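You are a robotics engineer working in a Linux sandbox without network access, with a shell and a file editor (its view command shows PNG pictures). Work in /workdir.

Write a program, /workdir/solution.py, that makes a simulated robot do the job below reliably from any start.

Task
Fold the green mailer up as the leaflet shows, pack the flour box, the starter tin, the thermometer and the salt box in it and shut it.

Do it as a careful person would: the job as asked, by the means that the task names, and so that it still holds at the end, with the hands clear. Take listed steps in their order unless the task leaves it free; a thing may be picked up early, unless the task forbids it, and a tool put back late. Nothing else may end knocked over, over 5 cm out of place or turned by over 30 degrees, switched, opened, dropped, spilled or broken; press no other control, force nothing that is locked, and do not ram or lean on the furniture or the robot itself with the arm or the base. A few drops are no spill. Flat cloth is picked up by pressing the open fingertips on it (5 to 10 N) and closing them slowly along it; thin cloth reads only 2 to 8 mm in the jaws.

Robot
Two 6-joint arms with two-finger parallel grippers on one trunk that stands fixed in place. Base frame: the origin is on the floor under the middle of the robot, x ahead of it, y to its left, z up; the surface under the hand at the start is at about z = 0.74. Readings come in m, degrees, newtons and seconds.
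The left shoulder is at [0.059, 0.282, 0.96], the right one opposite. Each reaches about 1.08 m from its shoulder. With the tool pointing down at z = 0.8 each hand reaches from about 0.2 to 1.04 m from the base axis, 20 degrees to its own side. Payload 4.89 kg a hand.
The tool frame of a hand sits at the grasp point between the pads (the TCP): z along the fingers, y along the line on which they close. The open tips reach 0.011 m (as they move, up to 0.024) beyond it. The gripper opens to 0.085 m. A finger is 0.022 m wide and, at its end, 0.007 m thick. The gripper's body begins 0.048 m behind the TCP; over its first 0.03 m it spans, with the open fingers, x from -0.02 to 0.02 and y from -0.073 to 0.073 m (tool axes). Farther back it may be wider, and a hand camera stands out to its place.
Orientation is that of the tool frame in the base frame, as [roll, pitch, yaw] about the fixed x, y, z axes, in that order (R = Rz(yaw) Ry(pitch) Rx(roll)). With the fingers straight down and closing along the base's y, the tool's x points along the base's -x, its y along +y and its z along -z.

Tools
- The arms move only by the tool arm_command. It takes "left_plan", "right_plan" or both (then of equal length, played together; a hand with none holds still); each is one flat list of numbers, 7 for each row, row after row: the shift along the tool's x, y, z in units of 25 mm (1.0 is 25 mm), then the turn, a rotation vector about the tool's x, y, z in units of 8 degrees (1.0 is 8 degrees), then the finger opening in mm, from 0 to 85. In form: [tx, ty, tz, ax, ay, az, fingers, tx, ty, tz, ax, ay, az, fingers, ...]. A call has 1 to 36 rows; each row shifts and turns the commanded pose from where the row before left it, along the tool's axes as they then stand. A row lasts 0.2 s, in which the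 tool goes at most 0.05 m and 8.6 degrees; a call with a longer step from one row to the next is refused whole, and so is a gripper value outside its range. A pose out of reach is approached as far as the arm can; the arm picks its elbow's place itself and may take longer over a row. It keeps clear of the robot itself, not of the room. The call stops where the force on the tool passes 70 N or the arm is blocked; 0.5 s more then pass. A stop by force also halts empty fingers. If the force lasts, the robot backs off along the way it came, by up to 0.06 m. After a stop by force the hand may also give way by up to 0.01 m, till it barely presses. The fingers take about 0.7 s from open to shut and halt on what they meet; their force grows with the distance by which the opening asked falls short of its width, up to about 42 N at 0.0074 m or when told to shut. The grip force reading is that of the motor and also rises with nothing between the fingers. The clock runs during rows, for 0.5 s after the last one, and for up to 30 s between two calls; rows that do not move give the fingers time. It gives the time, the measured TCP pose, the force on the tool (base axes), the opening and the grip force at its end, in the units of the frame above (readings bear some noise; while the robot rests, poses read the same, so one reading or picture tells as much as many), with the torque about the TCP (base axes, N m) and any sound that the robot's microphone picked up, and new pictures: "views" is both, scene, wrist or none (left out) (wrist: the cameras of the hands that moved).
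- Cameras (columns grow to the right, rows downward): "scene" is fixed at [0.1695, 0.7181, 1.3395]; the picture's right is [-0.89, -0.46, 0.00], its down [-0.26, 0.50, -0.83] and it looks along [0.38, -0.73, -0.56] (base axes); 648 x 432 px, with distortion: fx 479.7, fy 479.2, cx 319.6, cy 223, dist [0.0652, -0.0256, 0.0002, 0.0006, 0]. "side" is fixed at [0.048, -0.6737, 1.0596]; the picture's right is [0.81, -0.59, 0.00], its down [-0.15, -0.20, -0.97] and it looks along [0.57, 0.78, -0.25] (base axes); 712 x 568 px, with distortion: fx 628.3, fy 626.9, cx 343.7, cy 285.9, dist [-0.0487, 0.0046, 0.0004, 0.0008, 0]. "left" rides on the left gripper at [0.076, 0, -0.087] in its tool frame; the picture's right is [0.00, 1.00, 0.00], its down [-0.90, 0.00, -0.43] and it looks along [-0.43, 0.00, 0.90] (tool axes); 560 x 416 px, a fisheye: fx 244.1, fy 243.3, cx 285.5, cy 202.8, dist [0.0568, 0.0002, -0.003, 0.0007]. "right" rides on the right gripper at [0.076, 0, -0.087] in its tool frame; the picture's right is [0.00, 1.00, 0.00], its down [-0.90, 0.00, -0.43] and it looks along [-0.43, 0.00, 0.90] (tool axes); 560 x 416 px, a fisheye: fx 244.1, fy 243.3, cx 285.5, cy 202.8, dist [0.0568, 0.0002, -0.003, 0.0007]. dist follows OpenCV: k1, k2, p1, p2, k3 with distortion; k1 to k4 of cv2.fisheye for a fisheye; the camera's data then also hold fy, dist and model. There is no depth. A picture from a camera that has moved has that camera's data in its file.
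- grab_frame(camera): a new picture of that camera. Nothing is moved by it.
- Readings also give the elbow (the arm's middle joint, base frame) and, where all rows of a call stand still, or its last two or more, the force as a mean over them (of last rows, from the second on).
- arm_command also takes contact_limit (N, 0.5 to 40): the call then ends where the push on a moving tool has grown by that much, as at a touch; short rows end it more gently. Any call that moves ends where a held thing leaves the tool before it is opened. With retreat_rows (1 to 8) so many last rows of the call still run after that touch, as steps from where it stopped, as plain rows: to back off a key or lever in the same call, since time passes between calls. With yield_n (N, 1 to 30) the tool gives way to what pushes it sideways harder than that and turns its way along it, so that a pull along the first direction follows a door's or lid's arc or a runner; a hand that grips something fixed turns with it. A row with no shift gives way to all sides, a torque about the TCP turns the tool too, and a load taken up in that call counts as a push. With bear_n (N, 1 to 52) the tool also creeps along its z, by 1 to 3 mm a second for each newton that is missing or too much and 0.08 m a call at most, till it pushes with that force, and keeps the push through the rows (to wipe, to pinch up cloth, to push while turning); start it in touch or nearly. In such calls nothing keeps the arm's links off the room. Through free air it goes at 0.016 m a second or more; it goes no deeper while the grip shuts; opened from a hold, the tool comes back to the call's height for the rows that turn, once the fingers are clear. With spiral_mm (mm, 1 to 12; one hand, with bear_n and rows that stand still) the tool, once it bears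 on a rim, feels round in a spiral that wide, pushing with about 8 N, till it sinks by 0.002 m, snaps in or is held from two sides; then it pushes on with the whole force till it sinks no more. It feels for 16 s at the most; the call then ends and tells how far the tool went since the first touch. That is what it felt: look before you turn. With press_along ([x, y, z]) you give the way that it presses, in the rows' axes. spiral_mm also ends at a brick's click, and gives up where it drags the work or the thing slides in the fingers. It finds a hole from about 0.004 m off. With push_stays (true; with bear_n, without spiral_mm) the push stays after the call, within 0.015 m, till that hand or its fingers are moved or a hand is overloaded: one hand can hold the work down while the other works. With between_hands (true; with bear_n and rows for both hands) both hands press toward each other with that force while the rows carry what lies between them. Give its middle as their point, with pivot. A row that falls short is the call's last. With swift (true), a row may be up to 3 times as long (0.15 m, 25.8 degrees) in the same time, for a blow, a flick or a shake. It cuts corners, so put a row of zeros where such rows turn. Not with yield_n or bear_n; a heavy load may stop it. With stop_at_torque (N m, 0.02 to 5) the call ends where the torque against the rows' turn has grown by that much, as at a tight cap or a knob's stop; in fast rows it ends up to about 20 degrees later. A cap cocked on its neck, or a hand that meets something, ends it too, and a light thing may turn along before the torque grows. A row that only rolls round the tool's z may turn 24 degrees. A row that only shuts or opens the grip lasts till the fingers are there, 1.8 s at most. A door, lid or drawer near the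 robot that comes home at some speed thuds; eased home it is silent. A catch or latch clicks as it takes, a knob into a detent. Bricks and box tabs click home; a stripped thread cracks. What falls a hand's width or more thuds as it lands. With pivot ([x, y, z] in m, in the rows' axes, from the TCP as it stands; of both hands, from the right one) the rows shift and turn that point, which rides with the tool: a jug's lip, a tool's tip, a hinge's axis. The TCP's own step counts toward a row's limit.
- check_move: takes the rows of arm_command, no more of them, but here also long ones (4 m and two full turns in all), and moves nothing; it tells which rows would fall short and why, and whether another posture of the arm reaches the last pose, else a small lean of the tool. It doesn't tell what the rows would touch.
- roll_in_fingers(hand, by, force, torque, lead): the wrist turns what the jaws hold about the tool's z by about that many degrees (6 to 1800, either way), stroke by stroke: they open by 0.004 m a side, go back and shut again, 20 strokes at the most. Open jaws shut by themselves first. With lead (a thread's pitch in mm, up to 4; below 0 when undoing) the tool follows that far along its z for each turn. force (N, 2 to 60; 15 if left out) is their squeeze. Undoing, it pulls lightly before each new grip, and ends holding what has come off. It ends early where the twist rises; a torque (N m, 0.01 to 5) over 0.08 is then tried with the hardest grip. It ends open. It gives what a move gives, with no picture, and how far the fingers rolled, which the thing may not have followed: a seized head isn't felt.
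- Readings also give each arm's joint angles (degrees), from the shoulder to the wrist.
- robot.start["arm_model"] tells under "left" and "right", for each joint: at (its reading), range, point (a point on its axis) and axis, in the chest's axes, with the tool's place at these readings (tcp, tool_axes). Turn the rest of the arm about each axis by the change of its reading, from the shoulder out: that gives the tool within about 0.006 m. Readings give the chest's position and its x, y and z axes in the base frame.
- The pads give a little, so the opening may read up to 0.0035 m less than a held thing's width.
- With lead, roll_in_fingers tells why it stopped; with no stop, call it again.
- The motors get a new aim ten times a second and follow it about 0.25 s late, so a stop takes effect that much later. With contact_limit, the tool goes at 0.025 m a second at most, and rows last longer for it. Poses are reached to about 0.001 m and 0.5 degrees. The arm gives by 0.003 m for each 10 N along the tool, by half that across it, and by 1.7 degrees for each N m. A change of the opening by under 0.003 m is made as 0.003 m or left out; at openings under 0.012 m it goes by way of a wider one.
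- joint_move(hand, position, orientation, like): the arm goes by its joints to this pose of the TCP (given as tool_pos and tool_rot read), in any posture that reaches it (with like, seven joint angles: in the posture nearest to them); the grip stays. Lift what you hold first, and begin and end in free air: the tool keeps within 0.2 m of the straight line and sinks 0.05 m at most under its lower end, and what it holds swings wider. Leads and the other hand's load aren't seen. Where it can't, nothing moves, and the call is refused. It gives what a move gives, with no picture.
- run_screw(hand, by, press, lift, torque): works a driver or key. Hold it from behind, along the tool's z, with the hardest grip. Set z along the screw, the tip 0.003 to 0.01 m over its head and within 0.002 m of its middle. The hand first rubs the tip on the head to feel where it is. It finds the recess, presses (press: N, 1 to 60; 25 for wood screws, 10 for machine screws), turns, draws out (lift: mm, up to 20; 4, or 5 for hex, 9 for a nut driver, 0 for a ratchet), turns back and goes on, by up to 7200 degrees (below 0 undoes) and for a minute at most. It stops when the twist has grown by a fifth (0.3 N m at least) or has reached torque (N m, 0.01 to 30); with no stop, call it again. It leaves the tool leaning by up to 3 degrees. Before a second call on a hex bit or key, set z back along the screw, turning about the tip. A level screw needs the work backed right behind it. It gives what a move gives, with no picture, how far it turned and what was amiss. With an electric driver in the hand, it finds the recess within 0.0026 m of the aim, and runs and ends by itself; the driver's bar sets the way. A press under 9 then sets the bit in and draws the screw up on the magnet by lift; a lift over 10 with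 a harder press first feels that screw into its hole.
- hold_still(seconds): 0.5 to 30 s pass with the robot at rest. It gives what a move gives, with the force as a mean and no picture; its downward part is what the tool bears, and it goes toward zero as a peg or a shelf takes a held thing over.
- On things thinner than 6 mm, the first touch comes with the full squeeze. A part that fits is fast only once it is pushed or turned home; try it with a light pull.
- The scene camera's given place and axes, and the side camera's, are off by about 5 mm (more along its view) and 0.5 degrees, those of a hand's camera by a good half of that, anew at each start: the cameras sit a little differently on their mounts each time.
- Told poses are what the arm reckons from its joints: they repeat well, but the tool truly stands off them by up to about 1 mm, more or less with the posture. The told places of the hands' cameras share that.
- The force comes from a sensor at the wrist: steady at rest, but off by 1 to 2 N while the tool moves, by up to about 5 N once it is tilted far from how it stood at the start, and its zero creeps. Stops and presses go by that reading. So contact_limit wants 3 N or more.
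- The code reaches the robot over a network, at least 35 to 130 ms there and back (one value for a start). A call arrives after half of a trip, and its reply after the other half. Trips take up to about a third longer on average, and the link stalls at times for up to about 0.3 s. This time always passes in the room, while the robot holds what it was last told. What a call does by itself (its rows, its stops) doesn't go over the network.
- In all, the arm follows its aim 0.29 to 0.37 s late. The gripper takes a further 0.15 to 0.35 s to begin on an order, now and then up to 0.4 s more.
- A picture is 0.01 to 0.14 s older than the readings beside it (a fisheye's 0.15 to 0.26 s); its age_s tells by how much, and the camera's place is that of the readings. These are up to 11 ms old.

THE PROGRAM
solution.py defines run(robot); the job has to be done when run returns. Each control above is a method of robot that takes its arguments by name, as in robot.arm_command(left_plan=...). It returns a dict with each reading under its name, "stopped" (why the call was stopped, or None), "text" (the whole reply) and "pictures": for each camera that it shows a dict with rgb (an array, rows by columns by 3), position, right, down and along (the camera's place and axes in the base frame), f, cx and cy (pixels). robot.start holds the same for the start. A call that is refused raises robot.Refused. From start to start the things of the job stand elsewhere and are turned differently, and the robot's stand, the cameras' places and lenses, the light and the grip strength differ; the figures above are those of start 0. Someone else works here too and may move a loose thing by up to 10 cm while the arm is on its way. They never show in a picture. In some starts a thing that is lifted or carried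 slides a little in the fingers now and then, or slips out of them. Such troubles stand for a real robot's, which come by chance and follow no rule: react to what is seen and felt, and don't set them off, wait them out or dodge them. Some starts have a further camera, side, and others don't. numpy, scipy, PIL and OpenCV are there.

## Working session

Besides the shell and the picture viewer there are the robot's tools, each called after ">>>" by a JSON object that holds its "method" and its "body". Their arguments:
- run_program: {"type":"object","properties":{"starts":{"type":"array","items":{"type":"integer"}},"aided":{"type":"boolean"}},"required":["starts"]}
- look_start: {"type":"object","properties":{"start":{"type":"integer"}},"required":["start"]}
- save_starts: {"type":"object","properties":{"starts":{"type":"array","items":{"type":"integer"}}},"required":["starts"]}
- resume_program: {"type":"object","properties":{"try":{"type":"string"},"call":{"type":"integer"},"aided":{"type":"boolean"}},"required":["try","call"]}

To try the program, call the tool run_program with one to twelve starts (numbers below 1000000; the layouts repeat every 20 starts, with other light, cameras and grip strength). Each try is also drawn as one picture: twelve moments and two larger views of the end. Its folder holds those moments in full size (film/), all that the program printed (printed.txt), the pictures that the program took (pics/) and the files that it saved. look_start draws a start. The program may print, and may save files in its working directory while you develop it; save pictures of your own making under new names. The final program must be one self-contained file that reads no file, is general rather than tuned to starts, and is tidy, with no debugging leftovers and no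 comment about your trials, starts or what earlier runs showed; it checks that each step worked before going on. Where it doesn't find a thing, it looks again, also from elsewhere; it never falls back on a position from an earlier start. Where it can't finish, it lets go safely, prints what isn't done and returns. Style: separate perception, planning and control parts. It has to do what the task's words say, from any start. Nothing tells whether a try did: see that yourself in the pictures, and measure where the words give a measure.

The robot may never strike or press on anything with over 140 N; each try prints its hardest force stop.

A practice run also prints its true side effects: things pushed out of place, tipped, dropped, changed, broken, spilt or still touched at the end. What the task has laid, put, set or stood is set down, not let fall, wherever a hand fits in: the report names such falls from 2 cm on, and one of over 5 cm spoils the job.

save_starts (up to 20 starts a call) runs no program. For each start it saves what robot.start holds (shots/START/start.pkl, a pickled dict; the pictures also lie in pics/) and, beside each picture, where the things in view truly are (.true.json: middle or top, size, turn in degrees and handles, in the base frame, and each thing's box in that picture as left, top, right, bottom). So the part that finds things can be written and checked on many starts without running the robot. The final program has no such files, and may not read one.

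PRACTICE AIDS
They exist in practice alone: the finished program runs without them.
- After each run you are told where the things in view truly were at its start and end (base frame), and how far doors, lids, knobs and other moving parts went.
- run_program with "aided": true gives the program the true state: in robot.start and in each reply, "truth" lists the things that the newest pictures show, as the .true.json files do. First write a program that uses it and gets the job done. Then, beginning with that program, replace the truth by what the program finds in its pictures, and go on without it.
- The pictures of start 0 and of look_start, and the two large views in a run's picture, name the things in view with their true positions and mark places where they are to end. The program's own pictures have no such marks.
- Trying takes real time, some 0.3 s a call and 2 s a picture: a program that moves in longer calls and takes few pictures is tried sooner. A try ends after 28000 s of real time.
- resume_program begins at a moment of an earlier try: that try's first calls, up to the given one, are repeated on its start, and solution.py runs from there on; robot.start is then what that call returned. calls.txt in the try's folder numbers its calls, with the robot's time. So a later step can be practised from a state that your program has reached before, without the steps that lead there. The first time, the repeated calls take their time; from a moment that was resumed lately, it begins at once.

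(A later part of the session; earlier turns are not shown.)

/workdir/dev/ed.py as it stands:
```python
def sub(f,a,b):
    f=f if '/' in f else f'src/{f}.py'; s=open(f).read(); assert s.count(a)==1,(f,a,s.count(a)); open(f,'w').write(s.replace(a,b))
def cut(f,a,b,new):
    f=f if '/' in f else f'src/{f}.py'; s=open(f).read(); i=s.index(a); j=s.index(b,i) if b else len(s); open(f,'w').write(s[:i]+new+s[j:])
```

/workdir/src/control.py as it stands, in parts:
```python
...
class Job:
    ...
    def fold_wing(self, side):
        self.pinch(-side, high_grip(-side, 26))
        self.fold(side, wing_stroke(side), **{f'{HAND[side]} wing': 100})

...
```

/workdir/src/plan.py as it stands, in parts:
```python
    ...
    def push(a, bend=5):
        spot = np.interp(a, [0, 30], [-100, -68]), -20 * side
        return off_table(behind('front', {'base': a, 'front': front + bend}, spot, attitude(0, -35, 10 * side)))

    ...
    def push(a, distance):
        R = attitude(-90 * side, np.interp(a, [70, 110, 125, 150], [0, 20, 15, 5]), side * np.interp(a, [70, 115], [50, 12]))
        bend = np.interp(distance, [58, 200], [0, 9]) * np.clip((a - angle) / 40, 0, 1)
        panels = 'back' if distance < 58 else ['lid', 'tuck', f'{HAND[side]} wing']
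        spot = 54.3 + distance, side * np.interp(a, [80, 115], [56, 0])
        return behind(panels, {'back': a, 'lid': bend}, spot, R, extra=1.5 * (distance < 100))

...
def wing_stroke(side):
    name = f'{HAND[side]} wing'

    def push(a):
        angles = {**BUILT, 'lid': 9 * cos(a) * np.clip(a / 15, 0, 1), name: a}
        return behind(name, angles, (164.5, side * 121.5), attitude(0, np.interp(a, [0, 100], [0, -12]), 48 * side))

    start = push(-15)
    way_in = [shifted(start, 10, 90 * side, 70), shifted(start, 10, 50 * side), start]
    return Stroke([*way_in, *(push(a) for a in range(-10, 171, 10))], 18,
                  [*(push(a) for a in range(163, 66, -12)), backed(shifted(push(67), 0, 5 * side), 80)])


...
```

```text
truly, at the end (base frame, m): green mailer middle [0.592, -0.005, 0.741], turned -89.0 degrees; flour box middle [0.594, 0.025, 0.751], turned 1.0 degrees; green mailer inside top [0.596, -0.005, 0.743], turned -89.0 degrees; starter tin middle [0.592, 0.029, 0.769], turned -157.0 degrees; thermometer middle [0.59, -0.039, 0.751], turned -89.0 degrees; salt box middle [0.592, -0.039, 0.768], turned 0.0 degrees; green mailer left wall top middle [0.59, 0.085, 0.799], turned to 92.3 degrees (shut 90.0, open 0.0); green mailer right wall top middle [0.594, -0.095, 0.8], turned to 89.1 degrees (shut 90.0, open 0.0); green mailer left outer wall middle [0.59, 0.089, 0.771], turned to 89.5 degrees (shut 90.0, open 0.0); green mailer left back ear middle [0.621, 0.086, 0.769], turned to 89.5 degrees (shut 90.0, open 0.0); green mailer left lid wing middle [0.592, 0.072, 0.777], turned to 103.0 degrees (shut 90.0, open 0.0); green mailer right outer wall middle [0.594, -0.098, 0.771], turned to 89.5 degrees (shut 90.0, open 0.0); green mailer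 left inner wall middle [0.59, 0.082, 0.771], turned to 87.0 degrees (shut 90.0, open 0.0); green mailer right back ear middle [0.624, -0.094, 0.769], turned to 89.5 degrees (shut 90.0, open 0.0); green mailer right lid wing middle [0.595, -0.083, 0.777], turned to 101.4 degrees (shut 90.0, open 0.0); green mailer right inner wall middle [0.594, -0.091, 0.771], turned to 90.2 degrees (shut 90.0, open 0.0)
truly, parts that move: green mailer right inner wall turns from 90 (shut) to 0 (open) degrees: 0 at the start, 0 to 109.4 on the way, 90.2 at the end; green mailer right wall top turns from 90 (shut) to 0 (open) degrees: 0 at the start, -0.9 to 98.2 on the way, 89.1 at the end; green mailer right outer wall turns from 90 (shut) to 0 (open) degrees: -0 at the start, -0 to 90.1 on the way, 89.5 at the end; green mailer right front ear turns from 90 (shut) to 0 (open) degrees: -0 at the start, -68.1 to 142.3 on the way, 89.5 at the end; green mailer right back ear turns from 90 (shut) to 0 (open) degrees: 0 at the start, -75.3 to 149.1 on the way, 89.5 at the end; green mailer left inner wall turns from 90 (shut) to 0 (open) degrees: 0 at the start, 0 to 110.6 on the way, 87 at the end; green mailer right lid wing turns from 90 (shut) to 0 (open) degrees: 0 at the start, 0 to 169.3 on the way, 101.4 at the end; green mailer left wall top turns from 90 (shut) to 0 (open) degrees: 0 at the start, 0 to 99.3 on the way, 92.3 at the end
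The mailer is folded, packed and shut.

start 203: the program ran to its end; ended at 800 s after 382 calls; force stops 0; side effects: none; picture: runs/067_start203/film.png
truly, at the start (base frame, m): green mailer middle [0.565, 0.069, 0.741], turned -104.0 degrees; flour box middle [0.829, 0.209, 0.748], turned -154.0 degrees; green mailer inside top [0.569, 0.068, 0.743], turned -104.0 degrees; starter tin middle [0.522, 0.322, 0.749], turned -66.0 degrees; thermometer middle [0.686, -0.211, 0.748], turned -141.0 degrees; salt box middle [0.548, -0.249, 0.748], turned -168.0 degrees; green mailer right inner wall middle [0.521, -0.112, 0.741], turned to 0.0 degrees (shut 90.0, open 0.0); green mailer right back ear middle [0.617, -0.061, 0.741], turned to 0.0 degrees (shut 90.0, open 0.0); green mailer right wall top middle [0.528, -0.081, 0.741], turned to 0.0 degrees (shut 90.0, open 0.0); green mailer right lid wing middle [0.701, -0.07, 0.741], turned to 0.0 degrees (shut 90.0, open 0.0); green mailer right outer wall middle [0.536, -0.05, 0.741], turned to -0.0 degrees (shut 90.0, open 0.0); green mailer left inner wall middle [0.61, 0.251, 0.741], turned to 0.0 degrees (shut 90.0, open 0.0); green mailer left wall top middle [0.602, 0.22, 0.741], turned to 0.0 degrees (shut 90.0, open 0.0); green mailer right front ear middle [0.459, -0.021, 0.741], turned to -0.0 degrees (shut 90.0, open 0.0); green mailer left outer wall middle [0.595, 0.188, 0.741], turned to -0.0 degrees (shut 90.0, open 0.0); green mailer left back ear middle [0.672, 0.16, 0.741], turned to 0.0 degrees (shut 90.0, open 0.0)
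truly, at the end (base frame, m): green mailer middle [0.605, 0.007, 0.741], turned -97.0 degrees; flour box middle [0.609, 0.042, 0.751], turned 173.0 degrees; green mailer inside top [0.609, 0.007, 0.743], turned -97.0 degrees; starter tin middle [0.609, 0.045, 0.769], turned -68.0 degrees; thermometer middle [0.602, -0.023, 0.751], turned 173.0 degrees; salt box middle [0.602, -0.024, 0.768], turned 173.0 degrees; green mailer right wall top middle [0.594, -0.082, 0.799], turned to 92.1 degrees (shut 90.0, open 0.0); green mailer left wall top middle [0.616, 0.097, 0.8], turned to 87.9 degrees (shut 90.0, open 0.0); green mailer right outer wall middle [0.593, -0.086, 0.771], turned to 89.5 degrees (shut 90.0, open 0.0); green mailer right back ear middle [0.624, -0.086, 0.769], turned to 89.5 degrees (shut 90.0, open 0.0); green mailer left outer wall middle [0.616, 0.1, 0.771], turned to 89.5 degrees (shut 90.0, open 0.0); green mailer right lid wing middle [0.597, -0.07, 0.777], turned to 102.4 degrees (shut 90.0, open 0.0); green mailer right inner wall middle [0.594, -0.078, 0.771], turned to 87.2 degrees (shut 90.0, open 0.0); green mailer left back ear middle [0.645, 0.093, 0.769], turned to 89.5 degrees (shut 90.0, open 0.0); green mailer left lid wing middle [0.615, 0.085, 0.777], turned to 100.4 degrees (shut 90.0, open 0.0); green mailer left inner wall middle [0.615, 0.093, 0.771], turned to 91.4 degrees (shut 90.0, open 0.0)
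truly, parts that move: green mailer right inner wall turns from 90 (shut) to 0 (open) degrees: 0 at the start, 0 to 109.2 on the way, 87.2 at the end; green mailer right back ear turns from 90 (shut) to 0 (open) degrees: 0 at the start, -74.8 to 150.3 on the way, 89.5 at the end; green mailer right wall top turns from 90 (shut) to 0 (open) degrees: 0 at the start, 0 to 99.1 on the way, 92.1 at the end; green mailer right lid wing turns from 90 (shut) to 0 (open) degrees: 0 at the start, 0 to 170.9 on the way, 102.4 at the end; green mailer right outer wall turns from 90 (shut) to 0 (open) degrees: -0 at the start, -0 to 90.1 on the way, 89.5 at the end; green mailer left inner wall turns from 90 (shut) to 0 (open) degrees: 0 at the start, 0 to 109.8 on the way, 91.4 at the end; green mailer left wall top turns from 90 (shut) to 0 (open) degrees: 0 at the start, -0.8 to 98.2 on the way, 87.9 at the end; green mailer right front ear turns from 90 (shut) to 0 (open) degrees: -0 at the start, -69 to 151.8 on the way, 89.5 at the end
The mailer is folded, packed and shut.

start 207: the program ran to its end; ended at 838 s after 418 calls; force stops 0; side effects: none; picture: runs/067_start207/film.png
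truly, at the start (base frame, m): green mailer middle [0.63, -0.059, 0.741], turned -57.0 degrees; flour box middle [0.751, 0.212, 0.748], turned 155.0 degrees; green mailer inside top [0.634, -0.057, 0.743], turned -57.0 degrees; starter tin middle [0.578, 0.237, 0.749], turned -50.0 degrees; thermometer middle [0.679, -0.295, 0.748], turned 82.0 degrees; salt box middle [0.708, -0.402, 0.748], turned -162.0 degrees; letter o block middle [0.672, -0.465, 0.753], turned -170.0 degrees; letter h block middle [0.602, -0.475, 0.753], turned -87.0 degrees; letter s block middle [0.537, -0.47, 0.753], turned -82.0 degrees; green mailer left inner wall middle [0.53, 0.098, 0.741], turned to 0.0 degrees (shut 90.0, open 0.0); green mailer left wall top middle [0.547, 0.071, 0.741], turned to 0.0 degrees (shut 90.0, open 0.0); letter u block middle [0.532, -0.535, 0.753], turned -100.0 degrees; green mailer left outer wall middle [0.564, 0.044, 0.741], turned to -0.0 degrees (shut 90.0, open 0.0); green mailer left back ear middle [0.638, 0.08, 0.741], turned to 0.0 degrees (shut 90.0, open 0.0); letter r block middle [0.587, -0.59, 0.753], turned 84.0 degrees; green mailer right front ear middle [0.623, -0.199, 0.741], turned to -0.0 degrees (shut 90.0, open 0.0)
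truly, at the end (base frame, m): green mailer middle [0.595, -0.063, 0.741], turned -92.0 degrees; flour box middle [0.597, -0.026, 0.751], turned 178.0 degrees; green mailer inside top [0.599, -0.063, 0.743], turned -92.0 degrees; starter tin middle [0.596, -0.022, 0.769], turned -49.0 degrees; thermometer middle [0.596, -0.092, 0.751], turned 88.0 degrees; salt box middle [0.594, -0.092, 0.768], turned 178.0 degrees; green mailer right wall top middle [0.592, -0.153, 0.799], turned to 92.7 degrees (shut 90.0, open 0.0); green mailer left wall top middle [0.598, 0.027, 0.8], turned to 89.3 degrees (shut 90.0, open 0.0); green mailer right outer wall middle [0.592, -0.156, 0.771], turned to 89.5 degrees (shut 90.0, open 0.0); green mailer right back ear middle [0.622, -0.154, 0.769], turned to 89.5 degrees (shut 90.0, open 0.0); green mailer left outer wall middle [0.598, 0.031, 0.771], turned to 89.5 degrees (shut 90.0, open 0.0); green mailer right lid wing middle [0.594, -0.14, 0.778], turned to 102.6 degrees (shut 90.0, open 0.0); green mailer left back ear middle [0.628, 0.026, 0.769], turned to 89.5 degrees (shut 90.0, open 0.0); green mailer right inner wall middle [0.592, -0.149, 0.771], turned to 86.6 degrees (shut 90.0, open 0.0); green mailer left lid wing middle [0.599, 0.015, 0.777], turned to 100.2 degrees (shut 90.0, open 0.0); green mailer left inner wall middle [0.598, 0.024, 0.771], turned to 90.0 degrees (shut 90.0, open 0.0)
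truly, parts that move: green mailer left inner wall turns from 90 (shut) to 0 (open) degrees: 0 at the start, 0 to 110.6 on the way, 90 at the end; green mailer left wall top turns from 90 (shut) to 0 (open) degrees: 0 at the start, 0 to 98.1 on the way, 89.3 at the end; green mailer left outer wall turns from 90 (shut) to 0 (open) degrees: -0 at the start, -0 to 90 on the way, 89.5 at the end; green mailer left back ear turns from 90 (shut) to 0 (open) degrees: 0 at the start, -74.2 to 145 on the way, 89.5 at the end; green mailer right front ear turns from 90 (shut) to 0 (open) degrees: -0 at the start, -68.3 to 147.8 on the way, 89.5 at the end; green mailer right inner wall turns from 90 (shut) to 0 (open) degrees: 0 at the start, 0 to 109.3 on the way, 86.6 at the end; green mailer right wall top turns from 90 (shut) to 0 (open) degrees: 0 at the start, -0.9 to 99.4 on the way, 92.7 at the end; green mailer right outer wall turns from 90 (shut) to 0 (open) degrees: -0 at the start, -0 to 90.3 on the way, 89.5 at the end
FAILED [230] pack: the flour box is not in the jaws
FAILED [246] pack: the flour box stands too close to the mailer
The mailer is folded, packed and shut.

start 212: the program ran to its end; ended at 914 s after 452 calls; force stops 0; side effects: none; picture: runs/067_start212/film.png
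truly, at the start (base frame, m): green mailer middle [0.458, 0.007, 0.741], turned -94.0 degrees; flour box middle [0.681, 0.211, 0.748], turned -172.0 degrees; green mailer inside top [0.462, 0.006, 0.743], turned -94.0 degrees; starter tin middle [0.499, 0.291, 0.749], turned 22.0 degrees; thermometer middle [0.447, -0.337, 0.748], turned -156.0 degrees; salt box middle [0.708, -0.146, 0.748], turned -160.0 degrees; green mailer right back ear middle [0.531, -0.113, 0.741], turned to 0.0 degrees (shut 90.0, open 0.0); green mailer right inner wall middle [0.444, -0.179, 0.741], turned to 0.0 degrees (shut 90.0, open 0.0); green mailer right wall top middle [0.446, -0.148, 0.741], turned to 0.0 degrees (shut 90.0, open 0.0); green mailer right outer wall middle [0.449, -0.115, 0.741], turned to -0.0 degrees (shut 90.0, open 0.0); green mailer right lid wing middle [0.615, -0.108, 0.741], turned to 0.0 degrees (shut 90.0, open 0.0); green mailer left inner wall middle [0.472, 0.193, 0.741], turned to 0.0 degrees (shut 90.0, open 0.0); green mailer left wall top middle [0.469, 0.161, 0.741], turned to 0.0 degrees (shut 90.0, open 0.0); green mailer left outer wall middle [0.467, 0.129, 0.741], turned to -0.0 degrees (shut 90.0, open 0.0); green mailer right front ear middle [0.368, -0.101, 0.741], turned to -0.0 degrees (shut 90.0, open 0.0); green mailer back wall middle [0.541, 0.001, 0.741], turned to -0.0 degrees (shut 90.0, open 0.0)
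truly, at the end (base frame, m): green mailer middle [0.559, 0.048, 0.741], turned -90.0 degrees; flour box middle [0.559, 0.084, 0.751], turned 179.0 degrees; green mailer inside top [0.563, 0.048, 0.743], turned -90.0 degrees; starter tin middle [0.559, 0.088, 0.769], turned 23.0 degrees; thermometer middle [0.559, 0.018, 0.751], turned 179.0 degrees; salt box middle [0.557, 0.015, 0.768], turned 179.0 degrees; green mailer right wall top middle [0.558, -0.042, 0.799], turned to 92.3 degrees (shut 90.0, open 0.0); green mailer left wall top middle [0.559, 0.138, 0.799], turned to 91.1 degrees (shut 90.0, open 0.0); green mailer right outer wall middle [0.558, -0.046, 0.771], turned to 89.5 degrees (shut 90.0, open 0.0); green mailer left outer wall middle [0.559, 0.142, 0.771], turned to 89.5 degrees (shut 90.0, open 0.0); green mailer right back ear middle [0.588, -0.042, 0.769], turned to 89.5 degrees (shut 90.0, open 0.0); green mailer right lid wing middle [0.559, -0.03, 0.777], turned to 101.9 degrees (shut 90.0, open 0.0); green mailer left back ear middle [0.589, 0.138, 0.769], turned to 89.5 degrees (shut 90.0, open 0.0); green mailer right inner wall middle [0.558, -0.038, 0.771], turned to 87.0 degrees (shut 90.0, open 0.0); green mailer left lid wing middle [0.56, 0.126, 0.777], turned to 101.1 degrees (shut 90.0, open 0.0); green mailer left inner wall middle [0.559, 0.134, 0.771], turned to 88.2 degrees (shut 90.0, open 0.0)
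truly, parts that move: green mailer right back ear turns from 90 (shut) to 0 (open) degrees: 0 at the start, -76.2 to 149.6 on the way, 89.5 at the end; green mailer right inner wall turns from 90 (shut) to 0 (open) degrees: 0 at the start, 0 to 109.7 on the way, 87 at the end; green mailer right wall top turns from 90 (shut) to 0 (open) degrees: 0 at the start, 0 to 99.2 on the way, 92.3 at the end; green mailer right outer wall turns from 90 (shut) to 0 (open) degrees: -0 at the start, -0.3 to 90.3 on the way, 89.5 at the end; green mailer right lid wing turns from 90 (shut) to 0 (open) degrees: 0 at the start, 0 to 170 on the way, 101.9 at the end; green mailer left inner wall turns from 90 (shut) to 0 (open) degrees: 0 at the start, 0 to 109.3 on the way, 88.2 at the end; green mailer left wall top turns from 90 (shut) to 0 (open) degrees: 0 at the start, -0.8 to 98.2 on the way, 91.1 at the end; green mailer left outer wall turns from 90 (shut) to 0 (open) degrees: -0 at the start, -0 to 90.3 on the way, 89.5 at the end
FAILED [240] pack: the flour box stands too close to the mailer
FAILED [258] pack: the thing left the fingers
FAILED [351] pack: the salt box stands too close to the mailer
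The mailer is folded, packed and shut.

start 218: the program ran to its end; ended at 828 s after 399 calls; force stops 0; side effects: none; picture: runs/067_start218/film.png
truly, at the start (base frame, m): green mailer middle [0.577, -0.027, 0.741], turned -48.0 degrees; flour box middle [0.762, 0.298, 0.748], turned -152.0 degrees; green mailer inside top [0.58, -0.024, 0.743], turned -48.0 degrees; starter tin middle [0.528, 0.289, 0.749], turned 89.0 degrees; thermometer middle [0.701, -0.29, 0.748], turned 23.0 degrees; salt box middle [0.502, -0.243, 0.748], turned 154.0 degrees; green mailer left lid wing middle [0.631, 0.16, 0.741], turned to 0.0 degrees (shut 90.0, open 0.0); green mailer left back ear middle [0.562, 0.112, 0.741], turned to 0.0 degrees (shut 90.0, open 0.0); green mailer left wall top middle [0.474, 0.089, 0.741], turned to 0.0 degrees (shut 90.0, open 0.0); green mailer left inner wall middle [0.453, 0.112, 0.741], turned to 0.0 degrees (shut 90.0, open 0.0); green mailer left outer wall middle [0.495, 0.065, 0.741], turned to -0.0 degrees (shut 90.0, open 0.0); letter o block middle [0.672, -0.465, 0.753], turned -170.0 degrees; green mailer lid middle [0.7, 0.083, 0.741], turned to -0.0 degrees (shut 90.0, open 0.0); letter h block middle [0.602, -0.475, 0.753], turned -87.0 degrees; green mailer back wall middle [0.639, 0.029, 0.741], turned to -0.0 degrees (shut 90.0, open 0.0); green mailer tuck flap middle [0.758, 0.135, 0.741], turned to -0.0 degrees (shut 90.0, open 0.0)
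truly, at the end (base frame, m): green mailer middle [0.623, -0.01, 0.741], turned -90.0 degrees; flour box middle [0.622, 0.024, 0.751], turned 179.0 degrees; green mailer inside top [0.627, -0.01, 0.743], turned -90.0 degrees; starter tin middle [0.622, 0.029, 0.769], turned 81.0 degrees; thermometer middle [0.627, -0.041, 0.751], turned 0.0 degrees; salt box middle [0.624, -0.042, 0.768], turned 180.0 degrees; green mailer left wall top middle [0.623, 0.081, 0.799], turned to 92.0 degrees (shut 90.0, open 0.0); green mailer right wall top middle [0.622, -0.1, 0.799], turned to 91.7 degrees (shut 90.0, open 0.0); green mailer left outer wall middle [0.624, 0.084, 0.771], turned to 89.5 degrees (shut 90.0, open 0.0); green mailer right outer wall middle [0.622, -0.103, 0.771], turned to 89.5 degrees (shut 90.0, open 0.0); green mailer left back ear middle [0.654, 0.08, 0.769], turned to 89.5 degrees (shut 90.0, open 0.0); green mailer left lid wing middle [0.625, 0.068, 0.777], turned to 102.2 degrees (shut 90.0, open 0.0); green mailer right back ear middle [0.652, -0.1, 0.769], turned to 89.5 degrees (shut 90.0, open 0.0); green mailer right lid wing middle [0.624, -0.087, 0.777], turned to 101.4 degrees (shut 90.0, open 0.0); green mailer left inner wall middle [0.623, 0.077, 0.771], turned to 87.3 degrees (shut 90.0, open 0.0); green mailer right inner wall middle [0.622, -0.096, 0.771], turned to 87.6 degrees (shut 90.0, open 0.0)
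truly, parts that move: green mailer left lid wing turns from 90 (shut) to 0 (open) degrees: 0 at the start, 0 to 170.3 on the way, 102.2 at the end; green mailer left back ear turns from 90 (shut) to 0 (open) degrees: 0 at the start, -75.4 to 148 on the way, 89.5 at the end; green mailer left wall top turns from 90 (shut) to 0 (open) degrees: 0 at the start, 0 to 98.6 on the way, 92 at the end; green mailer left inner wall turns from 90 (shut) to 0 (open) degrees: 0 at the start, 0 to 109.2 on the way, 87.3 at the end; green mailer left outer wall turns from 90 (shut) to 0 (open) degrees: -0 at the start, -0 to 89.9 on the way, 89.5 at the end; green mailer lid turns from 90 (shut) to 0 (open) degrees: -0 at the start, -4.5 to 91.5 on the way, 91.5 at the end; green mailer back wall turns from 90 (shut) to 0 (open) degrees: -0 at the start, -0 to 161.5 on the way, 90.2 at the end; green mailer tuck flap turns from 90 (shut) to 0 (open) degrees: -0 at the start, -0 to 100.4 on the way, 88 at the end
The mailer is folded, packed and shut.
```

```bash
cd /workdir && ./sm 067 | cut -c1-220; ./lg 067_start215 18 62 | cut -c1-200
```

```text
start200 OK qmin 0.72 err  clicks 4 B33 B93 rt90 lt90 rw106 lw107 T55 L73 L90
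  sight starter tin span 8: None true None
start202 OK qmin 0.71 err  clicks 4 B38 B93 lt90 rt90 lw107 rw106 T55 L72 L90
start203 OK qmin 0.57 err  clicks 4 B39 B93 rt90 lt90 rw109 lw105 T57 L70 L90
start204 OK qmin 0.7 err  clicks 4 B40 B93 lt90 rt90 lw106 rw109 T57 L72 L90
start207 OK qmin 0.73 err  clicks 4 B39 B93 lt90 rt90 lw106 rw107 T57 L69 L90
  FAILED [230] pack: the flour box is not in the jaws
  again [235] pack flour box after:  F=92 B=90 lfe=90 lbe=90 lo=90 lt=90 li=90 rfe=90 rbe=90 ro=90 rt=90 ri=90
  again [238] slide -1 after:  F=92 B=90 lfe=90 lbe=90 lo=90 lt=90 li=90 rfe=90 rbe=90 ro=90 rt=90 ri=90
  FAILED [246] pack: the flour box stands too close to the mailer
  again [252] pack flour box after:  F=91 B=90 lfe=90 lbe=90 lo=90 lt=90 li=90 rfe=90 rbe=90 ro=90 rt=90 ri=90
start209 OK qmin 0.63 err  clicks 4 B39 B93 rt90 lt90 rw105 lw107 T57 L72 L90
start211 OK qmin 0.63 err  clicks 4 B38 B93 lt90 rt90 lw106 rw104 T55 L68 L90
start212 OK qmin 0.64 err  clicks 4 B39 B93 rt90 lt90 rw108 lw106 T57 L73 L90
  FAILED [240] pack: the flour box stands too close to the mailer
  again [246] pack flour box after:  F=89 B=90 lfe=90 lbe=90 lo=90 lt=90 li=90 rfe=90 rbe=90 ro=90 rt=90 ri=90
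  FAILED [258] pack: the thing left the fingers
  again [263] pack flour box after:  F=89 B=90 lfe=90 lbe=90 lo=90 lt=90 li=90 rfe=90 rbe=90 ro=90 rt=90 ri=90
  again [343] slide 1 after:  F=92 B=90 lfe=90 lbe=90 lo=90 lt=90 li=90 rfe=90 rbe=90 ro=90 rt=90 ri=90
  FAILED [351] pack: the salt box stands too close to the mailer
  again [357] pack salt box after:  F=94 B=90 lfe=90 lbe=90 lo=90 lt=90 li=90 rfe=90 rbe=90 ro=90 rt=90 ri=90
start215 OK qmin 0.73 err  clicks 4 B39 B93 rt90 lt90 rw104 lw106 T56 L72 L90
  FAILED [37] crease_front: the arm was stopped: stopped in row 1 (right hand): the force on the tool passed its limit at 70 N (the readings are from after the stop); the commanded pose is now the measu
  FAILED [280] pack: the starter tin is not in the jaws
  again [285] pack starter tin after:  F=90 B=90 lfe=90 lbe=90 lo=90 lt=90 li=90 rfe=90 rbe=90 ro=90 rt=90 ri=90
start218 OK qmin 0.71 err  clicks 4 B39 B93 lt90 rt90 lw107 rw105 T57 L71 L90
  again [316] slide -1 after:  F=91 B=90 lfe=90 lbe=90 lo=90 lt=90 li=90 rfe=90 rbe=90 ro=90 rt=90 ri=90
[19] r [  19.8 -129.9  200.2] F[-0.7  0.1  1.6] g85.0
[22] r [  30.1 -214.6  250.3] F[-0.4 -0.1  0.1] g20.3
sight flour box span (320, 300): (array([-16.1, 313.1]), 29) true None
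sight flour box span (320, 300): None true None
sight starter tin span (320, 300): (array([-268.3,  251.4]), 209) true None
sight starter tin span (320, 300): None true None
sight thermometer span (320, 300): (array([  57.2, -340.8]), 36) true None
sight thermometer span (320, 300): None true None
sight salt box span (320, 300): None true None
sight salt box span (320, 300): None true None
[24] l [-59.2 215.3 249.4] F[1.  0.1 0.1] g19.9
LOOK [27] t39 q [0.96] at 578.6 38.8 -29.3  |
DO [27] crease_front 11.5
[28] r [ 5.3 -0.  47.8] F[-0.6 -0.5  0.2] g85.0
[29] r [ 5.5  0.2 23. ] F[ 0.  -0.9  0.5] g85.0
[30] r [ 5.8  0.4 15.8] F[-6.1 -5.9 33.3] g85.4
[33] l [-133.5    1.7   29.7] F[-0.3 -0.5 -0.3] g49.9
[34] l [-132.7    2.6   21.5] F[-0.3  0.1  0.6] g49.9
[36] l [-124.5    2.6   21.7] F[-9.6  0.7  1.3] g49.9
[37]  stopped in row 1 (right hand): the force on the tool passed its limit
[37] l [-123.6    2.9   21.4] F[-0.6 -0.7  2.3] g49.9
FAILED [37] crease_front: the arm was stopped: stopped in row 1 (right hand): the force on the tool passed its limit at 70 N (the readings are from after the stop); the commanded pose is now the measu
[38] l [-122.9    4.2  111.5] F[-0.  -0.4 -0.5] g49.9
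[39] r [ 7.4  0.9 27.4] F[-0.3 -0.5 -0.6] g85.0
[40] r [ 43.    0.9 117.2] F[-0.5 -1.2  0. ] g85.0
[41] l [-59.4 216.  249.2] F[ 0.2 -0.3 -0.5] g19.9 r [  30.7 -215.4  249.3] F[-0.1 -0.7  0.3] g19.9
LOOK [44] t65 q [0.97] at 581.4 38.3 -29.8  |
DO [44] crease_front 12.5
[45] r [ 6.1  0.3 46.8] F[-0.1 -0.5  0. ] g85.0
[46] r [ 5.6  0.2 22.3] F[-0.2 -0.2  0.3] g85.0
[47] r [ 5.7  0.5 16. ] F[-6.5 -9.2 33.6] g85.4
[50] l [-133.4    1.1   29.9] F[0.1 0.3 0.2] g49.9
[51] l [-133.     1.8   21.8] F[ 0.1 -0.5  0.3] g49.9
[53] l [-124.2    1.6   22.1] F[-10.6   0.5   1.8] g49.9
[54] l [-123.8    1.7   22. ] F[-12.2  -0.4   4.1] g49.9
[55] l [-122.5   -3.2   24.8] F[-7.5  1.1 -2.1] g49.5
[56] l [-88.2   0.4  59.4] F[-6.1  0.2 -0.6] g50.3
[57] l [-134.    40.7  135.2] F[-1.1  0.3 -0.2] g49.9
[58] r [ 7.4  0.6 16.4] F[ 2.8 -0.2  6.7] g85.4
[59] r [ 42.    0.3 103.1] F[-0.7 -0.8 -0.2] g85.0
[60] l [-58.6 215.8 249.5] F[ 0.6 -0.6 -0.4] g19.9 r [  31.1 -216.1  235.4] F[ 0.8 -0.9 -0.4] g19.5
```

```bash
cd /workdir && ./lg 067_start215 268 300 | cut -c1-200; echo; ./lg 067_start207 218 262 | cut -c1-200
```

```text
LOOK [268] t588 q [0.76] at 602.0 36.4 -1.1  | F=90 B=90 lfe=90 lbe=90 lo=90 lt=90 li=90 rfe=90 rbe=90 ro=90 rt=90 ri=90
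DO [268] pack starter tin
sight starter tin span (320, 300): (array([-142.1,  350.4]), 181) true None
check: every row is in reach
[270] l [-148.1  350.2  136.2] F[-0.9 -0.4 -0.6] g73.7
sight starter tin span 25: (array([-141.5,  348.4]), 91) true None
check: every row is in reach
[274] l [-148.2  347.7   80.9] F[-1.9 -0.  -0.1] g73.7
sight starter tin span 8: (array([-141. ,  348.4]), 181) true None
[277] l [-147.8  347.8   56.4] F[-1.1 -0.3  0.4] g73.7
[278] l [-147.6  348.2   26.5] F[-1.4 -0.5 -0.2] g73.7
[279] l [-147.7  348.2   26.6] F[-1.4 -0.5 -0.2] g46.4
[280] l [-147.7  348.2   26.6] F[-1.  -0.5 -0.2] g73.7
FAILED [280] pack: the starter tin is not in the jaws
[281] l [-170.1  348.   116. ] F[-0.9 -0.  -1.2] g73.7
[282] l [ 28.7 214.9 249.9] F[-0.6 -0.7 -0.9] g19.9
LOOK [285] t608 q [0.76] at 602.1 36.6 -1.1  | F=90 B=90 lfe=90 lbe=90 lo=90 lt=90 li=90 rfe=90 rbe=90 ro=90 rt=90 ri=90
DO [285] pack starter tin
sight starter tin span (320, 300): (array([-130.3,  275.1]), 181) true None
check: every row is in reach
[287] l [-136.4  274.3  137.1] F[-0.6 -0.   0.3] g73.7
sight starter tin span 25: (array([-130.8,  274.1]), 91) true None
check: every row is in reach
[291] l [-136.9  273.4   81.4] F[-0.9 -0.3  0. ] g73.7
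sight starter tin span 8: (array([-129.8,  273.6]), 181) true None
[294] l [-136.1  272.7   56.5] F[-0.9 -0.   0.2] g73.7
[295] l [-136.1  272.9   26.1] F[-1.3 -0.5  0.2] g73.7
[296] l [-136.3  273.    26.3] F[-1.3 -0.6  0.4] g51.1
[297] l [-11.1 200.   65.8] F[-0.6  1.  -0.8] g51.1
[298] l [-11.1 200.   65.7] F[-0.4  0.4 -0.6] g51.1

[220] l [152.8 242.7 138.2] F[ 1.4  0.6 -0.1] g68.0
sight flour box span 25: (array([159.4, 240.7]), 157) true None
check: every row is in reach
[224] l [154.3 243.7  83. ] F[1.3 0.4 0.8] g68.0
sight flour box span 8: (array([159.6, 240.8]), 157) true None
[227] l [154.4 243.9  58. ] F[1.  0.2 0.7] g68.0
[228] l [154.7 243.8  28.2] F[1.3 0.5 0.2] g68.0
[229] l [154.7 243.9  28.2] F[1.4 0.4 0.3] g41.2
[230] l [154.7 243.8  28.2] F[1.5 0.4 0.4] g68.0
FAILED [230] pack: the flour box is not in the jaws
[231] l [134.5 252.5 118. ] F[ 1.6  0.1 -0.2] g68.0
[232] l [ 29.4 216.1 251.1] F[ 0.1 -0.3  0.5] g19.6
LOOK [235] t503 q [0.86] at 581.7 -19.1 -2.4  | F=92 B=90 lfe=90 lbe=90 lo=90 lt=90 li=90 rfe=90 rbe=90 ro=90 rt=90 ri=90
DO [235] pack flour box
sight flour box span (320, 300): None true None
[236] l [ 49.4 290.7 260.5] F[ 0.1 -1.   0.7] g85.1
sight flour box span (320, 300): (array([ 90.4, 197.3]), 149) true None
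sight flour box span (320, 300): None true None
sight starter tin span (320, 300): (array([-15.1, 258.6]), 92) true None
sight thermometer span (320, 300): None true None
sight salt box span (320, 300): None true None
DO [238] slide -1
[239] l [ 30.1 215.4 250.1] F[ 0.1 -0.5  0.4] g20.0
[241] r [-55.  -40.4 111.4] F[ 0.1 -0.3 -0.3] g25.9
[242] r [-54.2 -31.4  67.4] F[-0.6  0.3  0. ] g25.9
[243] r [-54.2 -31.4  67.3] F[-0.5  0.2  0. ] g2.9
[246] l [ 41.8 176.8 250.7] F[ 0.2 -0.4  0.8] g20.0 r [-37.4 -72.3  68.5] F[-0.3  0.6 -0.8] g2.9
FAILED [246] pack: the flour box stands too close to the mailer
[247] r [-54.8 -31.8  68.6] F[-0.4  0.6 -0.9] g25.9
[248] r [-55.5 -44.5 130.2] F[-0.1 -0.  -1.2] g25.9
[249] r [  29.5 -214.9  250.4] F[-1.2 -0.5  0.1] g20.0
LOOK [252] t532 q [0.86] at 595.4 -60.0 -1.7  | F=91 B=90 lfe=90 lbe=90 lo=90 lt=90 li=90 rfe=90 rbe=90 ro=90 rt=90 ri=90
DO [252] pack flour box
sight flour box span (320, 300): (array([ 76.6, 234.4]), 148) true None
check: every row is in reach
[254] l [ 72.3 238.1 137.9] F[1.8 0.2 0.4] g68.4
sight flour box span 25: (array([ 79.4, 237.4]), 149) true None
check: every row is in reach
[258] l [ 74.6 241.   82.9] F[2.  0.4 0.7] g68.4
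sight flour box span 8: (array([ 79.7, 237. ]), 149) true None
[261] l [ 74.9 240.6  57.7] F[1.8 0.1 0.8] g68.4
[262] l [ 75.5 240.6  28. ] F[1.8 0.4 0.8] g68.4
```

```bash
cd /workdir && cat > tmp/e.py <<'E'
exec(open('dev/ed.py').read())
sub('plan','range(-10, 171, 10))], 18,\n                  [*(push(a) for a in range(163, 66, -12))','range(-10, 161, 10))], 18,\n                  [*(push(a) for a in range(151, 66, -12))')
sub('control',"wing': 100}","wing': 96}")
E
python3 tmp/e.py; ./mk dev
```

```text
(no output)
```

>>> {"method": "run_program", "body": {"starts": [301,305,306,308,310,313,314,316,317,319]}}

```text
start 301: the program ran to its end; ended at 806 s after 381 calls; force stops 0; side effects: none; picture: runs/068_start301/film.png
truly, at the start (base frame, m): green mailer middle [0.541, -0.031, 0.741], turned -55.0 degrees; flour box middle [0.617, 0.242, 0.748], turned 71.0 degrees; green mailer inside top [0.544, -0.029, 0.743], turned -55.0 degrees; starter tin middle [0.411, 0.227, 0.749], turned 147.0 degrees; thermometer middle [0.613, -0.28, 0.748], turned -43.0 degrees; salt box middle [0.431, -0.244, 0.748], turned 23.0 degrees; green mailer left lid wing middle [0.617, 0.148, 0.741], turned to 0.0 degrees (shut 90.0, open 0.0); green mailer left back ear middle [0.542, 0.109, 0.741], turned to 0.0 degrees (shut 90.0, open 0.0); green mailer left inner wall middle [0.434, 0.122, 0.741], turned to 0.0 degrees (shut 90.0, open 0.0); green mailer left wall top middle [0.452, 0.096, 0.741], turned to 0.0 degrees (shut 90.0, open 0.0); letter o block middle [0.572, -0.415, 0.753], turned -170.0 degrees; green mailer left outer wall middle [0.47, 0.069, 0.741], turned to -0.0 degrees (shut 90.0, open 0.0); letter h block middle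 [0.502, -0.425, 0.753], turned -87.0 degrees; green mailer lid middle [0.675, 0.063, 0.741], turned to -0.0 degrees (shut 90.0, open 0.0); green mailer back wall middle [0.609, 0.017, 0.741], turned to -0.0 degrees (shut 90.0, open 0.0); green mailer tuck flap middle [0.739, 0.108, 0.741], turned to -0.0 degrees (shut 90.0, open 0.0)
truly, at the end (base frame, m): green mailer middle [0.659, -0.011, 0.741], turned -86.0 degrees; flour box middle [0.655, 0.025, 0.751], turned 4.0 degrees; green mailer inside top [0.663, -0.011, 0.743], turned -86.0 degrees; starter tin middle [0.656, 0.03, 0.769], turned 147.0 degrees; thermometer middle [0.662, -0.041, 0.751], turned -86.0 degrees; salt box middle [0.662, -0.041, 0.768], turned 4.0 degrees; green mailer right wall top middle [0.666, -0.101, 0.799], turned to 92.1 degrees (shut 90.0, open 0.0); green mailer left wall top middle [0.653, 0.079, 0.8], turned to 89.3 degrees (shut 90.0, open 0.0); green mailer right outer wall middle [0.666, -0.105, 0.771], turned to 89.5 degrees (shut 90.0, open 0.0); green mailer left outer wall middle [0.652, 0.082, 0.771], turned to 89.5 degrees (shut 90.0, open 0.0); green mailer left back ear middle [0.683, 0.081, 0.769], turned to 89.5 degrees (shut 90.0, open 0.0); green mailer right back ear middle [0.696, -0.099, 0.769], turned to 89.5 degrees (shut 90.0, open 0.0); green mailer right lid wing middle [0.666, -0.092, 0.776], turned to 94.5 degrees (shut 90.0, open 0.0); green mailer left lid wing middle [0.654, 0.068, 0.776], turned to 96.2 degrees (shut 90.0, open 0.0); green mailer right inner wall middle [0.666, -0.098, 0.771], turned to 87.2 degrees (shut 90.0, open 0.0); green mailer left inner wall middle [0.653, 0.075, 0.771], turned to 90.0 degrees (shut 90.0, open 0.0)
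truly, parts that move: green mailer left lid wing turns from 90 (shut) to 0 (open) degrees: 0 at the start, 0 to 160.5 on the way, 96.2 at the end; green mailer left back ear turns from 90 (shut) to 0 (open) degrees: 0 at the start, -74.7 to 149.7 on the way, 89.5 at the end; green mailer left inner wall turns from 90 (shut) to 0 (open) degrees: 0 at the start, 0 to 110.5 on the way, 90 at the end; green mailer left wall top turns from 90 (shut) to 0 (open) degrees: 0 at the start, 0 to 98.2 on the way, 89.3 at the end; green mailer left outer wall turns from 90 (shut) to 0 (open) degrees: -0 at the start, -0 to 90 on the way, 89.5 at the end; green mailer lid turns from 90 (shut) to 0 (open) degrees: -0 at the start, -4.4 to 91.5 on the way, 91.5 at the end; green mailer back wall turns from 90 (shut) to 0 (open) degrees: -0 at the start, -0 to 161.3 on the way, 90.8 at the end; green mailer tuck flap turns from 90 (shut) to 0 (open) degrees: -0 at the start, -0 to 99.9 on the way, 88 at the end
The mailer is folded, packed and shut.

start 305: the program ran to its end; ended at 820 s after 398 calls; force stops 0; side effects: none; picture: runs/068_start305/film.png
truly, at the start (base frame, m): green mailer middle [0.472, -0.103, 0.741], turned -120.0 degrees; flour box middle [0.605, 0.179, 0.748], turned -83.0 degrees; green mailer inside top [0.475, -0.105, 0.743], turned -120.0 degrees; starter tin middle [0.5, 0.181, 0.749], turned -81.0 degrees; thermometer middle [0.547, -0.456, 0.748], turned 9.0 degrees; salt box middle [0.404, -0.379, 0.748], turned -89.0 degrees; green mailer left inner wall middle [0.566, 0.058, 0.741], turned to 0.0 degrees (shut 90.0, open 0.0); green mailer left wall top middle [0.55, 0.031, 0.741], turned to 0.0 degrees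 (shut 90.0, open 0.0); green mailer left outer wall middle [0.534, 0.003, 0.741], turned to -0.0 degrees (shut 90.0, open 0.0); green mailer left front ear middle [0.459, 0.036, 0.741], turned to -0.0 degrees (shut 90.0, open 0.0); green mailer left back ear middle [0.6, -0.046, 0.741], turned to 0.0 degrees (shut 90.0, open 0.0); green mailer right lid wing middle [0.562, -0.275, 0.741], turned to 0.0 degrees (shut 90.0, open 0.0); letter o block middle [0.522, -0.565, 0.753], turned -170.0 degrees; green mailer right back ear middle [0.485, -0.242, 0.741], turned to 0.0 degrees (shut 90.0, open 0.0); green mailer front wall middle [0.4, -0.061, 0.741], turned to 0.0 degrees (shut 90.0, open 0.0); letter h block middle [0.452, -0.575, 0.753], turned -87.0 degrees
truly, at the end (base frame, m): green mailer middle [0.608, -0.002, 0.741], turned -90.0 degrees; flour box middle [0.605, 0.03, 0.751], turned 1.0 degrees; green mailer inside top [0.612, -0.002, 0.743], turned -90.0 degrees; starter tin middle [0.607, 0.034, 0.769], turned -81.0 degrees; thermometer middle [0.605, -0.036, 0.751], turned 1.0 degrees; salt box middle [0.605, -0.036, 0.768], turned -179.0 degrees; green mailer right wall top middle [0.608, -0.093, 0.799], turned to 92.5 degrees (shut 90.0, open 0.0); green mailer left wall top middle [0.607, 0.088, 0.799], turned to 92.5 degrees (shut 90.0, open 0.0); green mailer right outer wall middle [0.608, -0.096, 0.771], turned to 89.5 degrees (shut 90.0, open 0.0); green mailer left outer wall middle [0.607, 0.091, 0.771], turned to 89.5 degrees (shut 90.0, open 0.0); green mailer right back ear middle [0.638, -0.092, 0.769], turned to 89.5 degrees (shut 90.0, open 0.0); green mailer right lid wing middle [0.609, -0.082, 0.777], turned to 95.9 degrees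 (shut 90.0, open 0.0); green mailer left back ear middle [0.637, 0.088, 0.769], turned to 89.5 degrees (shut 90.0, open 0.0); green mailer left lid wing middle [0.608, 0.077, 0.777], turned to 96.6 degrees (shut 90.0, open 0.0); green mailer right inner wall middle [0.608, -0.089, 0.771], turned to 86.8 degrees (shut 90.0, open 0.0); green mailer left inner wall middle [0.607, 0.084, 0.771], turned to 86.8 degrees (shut 90.0, open 0.0)
truly, parts that move: green mailer left inner wall turns from 90 (shut) to 0 (open) degrees: 0 at the start, 0 to 109.2 on the way, 86.8 at the end; green mailer left wall top turns from 90 (shut) to 0 (open) degrees: 0 at the start, -0.9 to 99 on the way, 92.5 at the end; green mailer left outer wall turns from 90 (shut) to 0 (open) degrees: -0 at the start, -0 to 90.2 on the way, 89.5 at the end; green mailer left front ear turns from 90 (shut) to 0 (open) degrees: -0 at the start, -71 to 151.6 on the way, 89.5 at the end; green mailer left back ear turns from 90 (shut) to 0 (open) degrees: 0 at the start, -75.6 to 149.2 on the way, 89.5 at the end; green mailer right lid wing turns from 90 (shut) to 0 (open) degrees: 0 at the start, 0 to 160.2 on the way, 95.9 at the end; green mailer right back ear turns from 90 (shut) to 0 (open) degrees: 0 at the start, -75.6 to 151.2 on the way, 89.5 at the end; green mailer front wall turns from 90 (shut) to 0 (open) degrees: 0 at the start, 0 to 160.3 on the way, 89.9 at the end
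The mailer is folded, packed and shut.

start 306: the program ran to its end; ended at 877 s after 413 calls; force stops 0; side effects: none; picture: runs/068_start306/film.png
truly, at the start (base frame, m): green mailer middle [0.443, 0.016, 0.741], turned -86.0 degrees; flour box middle [0.625, 0.364, 0.748], turned -142.0 degrees; green mailer inside top [0.447, 0.016, 0.743], turned -86.0 degrees; starter tin middle [0.515, 0.294, 0.749], turned 5.0 degrees; thermometer middle [0.668, -0.25, 0.748], turned -13.0 degrees; salt box middle [0.661, -0.152, 0.748], turned -171.0 degrees; green mailer left lid wing middle [0.6, 0.131, 0.741], turned to 0.0 degrees (shut 90.0, open 0.0); green mailer left back ear middle [0.516, 0.135, 0.741], turned to 0.0 degrees (shut 90.0, open 0.0); green mailer left inner wall middle [0.43, 0.202, 0.741], turned to 0.0 degrees (shut 90.0, open 0.0); green mailer left wall top middle [0.432, 0.17, 0.741], turned to 0.0 degrees (shut 90.0, open 0.0); green mailer left outer wall middle [0.434, 0.138, 0.741], turned to -0.0 degrees (shut 90.0, open 0.0); green mailer right back ear middle [0.533, -0.092, 0.741], turned to 0.0 degrees (shut 90.0, open 0.0); green mailer right lid wing middle [0.616, -0.075, 0.741], turned to 0.0 degrees (shut 90.0, open 0.0); green mailer right wall top middle [0.455, -0.139, 0.741], turned to 0.0 degrees (shut 90.0, open 0.0); green mailer right outer wall middle [0.453, -0.107, 0.741], turned to -0.0 degrees (shut 90.0, open 0.0); green mailer right inner wall middle [0.457, -0.171, 0.741], turned to 0.0 degrees (shut 90.0, open 0.0)
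truly, at the end (base frame, m): green mailer middle [0.599, -0.003, 0.741], turned -89.0 degrees; flour box middle [0.6, 0.031, 0.751], turned -179.0 degrees; green mailer inside top [0.603, -0.002, 0.743], turned -89.0 degrees; starter tin middle [0.599, 0.034, 0.769], turned 2.0 degrees; thermometer middle [0.601, -0.034, 0.751], turned 0.0 degrees; salt box middle [0.6, -0.035, 0.768], turned -180.0 degrees; green mailer left wall top middle [0.599, 0.088, 0.799], turned to 92.0 degrees (shut 90.0, open 0.0); green mailer right wall top middle [0.6, -0.093, 0.8], turned to 89.9 degrees (shut 90.0, open 0.0); green mailer left outer wall middle [0.599, 0.091, 0.771], turned to 89.5 degrees (shut 90.0, open 0.0); green mailer right outer wall middle [0.6, -0.096, 0.771], turned to 89.5 degrees (shut 90.0, open 0.0); green mailer left back ear middle [0.629, 0.088, 0.769], turned to 89.5 degrees (shut 90.0, open 0.0); green mailer left lid wing middle [0.6, 0.077, 0.777], turned to 97.3 degrees (shut 90.0, open 0.0); green mailer right lid wing middle [0.601, -0.083, 0.777], turned to 94.0 degrees (shut 90.0, open 0.0); green mailer right back ear middle [0.63, -0.092, 0.769], turned to 89.5 degrees (shut 90.0, open 0.0); green mailer left inner wall middle [0.599, 0.084, 0.771], turned to 87.3 degrees (shut 90.0, open 0.0); green mailer right inner wall middle [0.6, -0.089, 0.771], turned to 89.4 degrees (shut 90.0, open 0.0)
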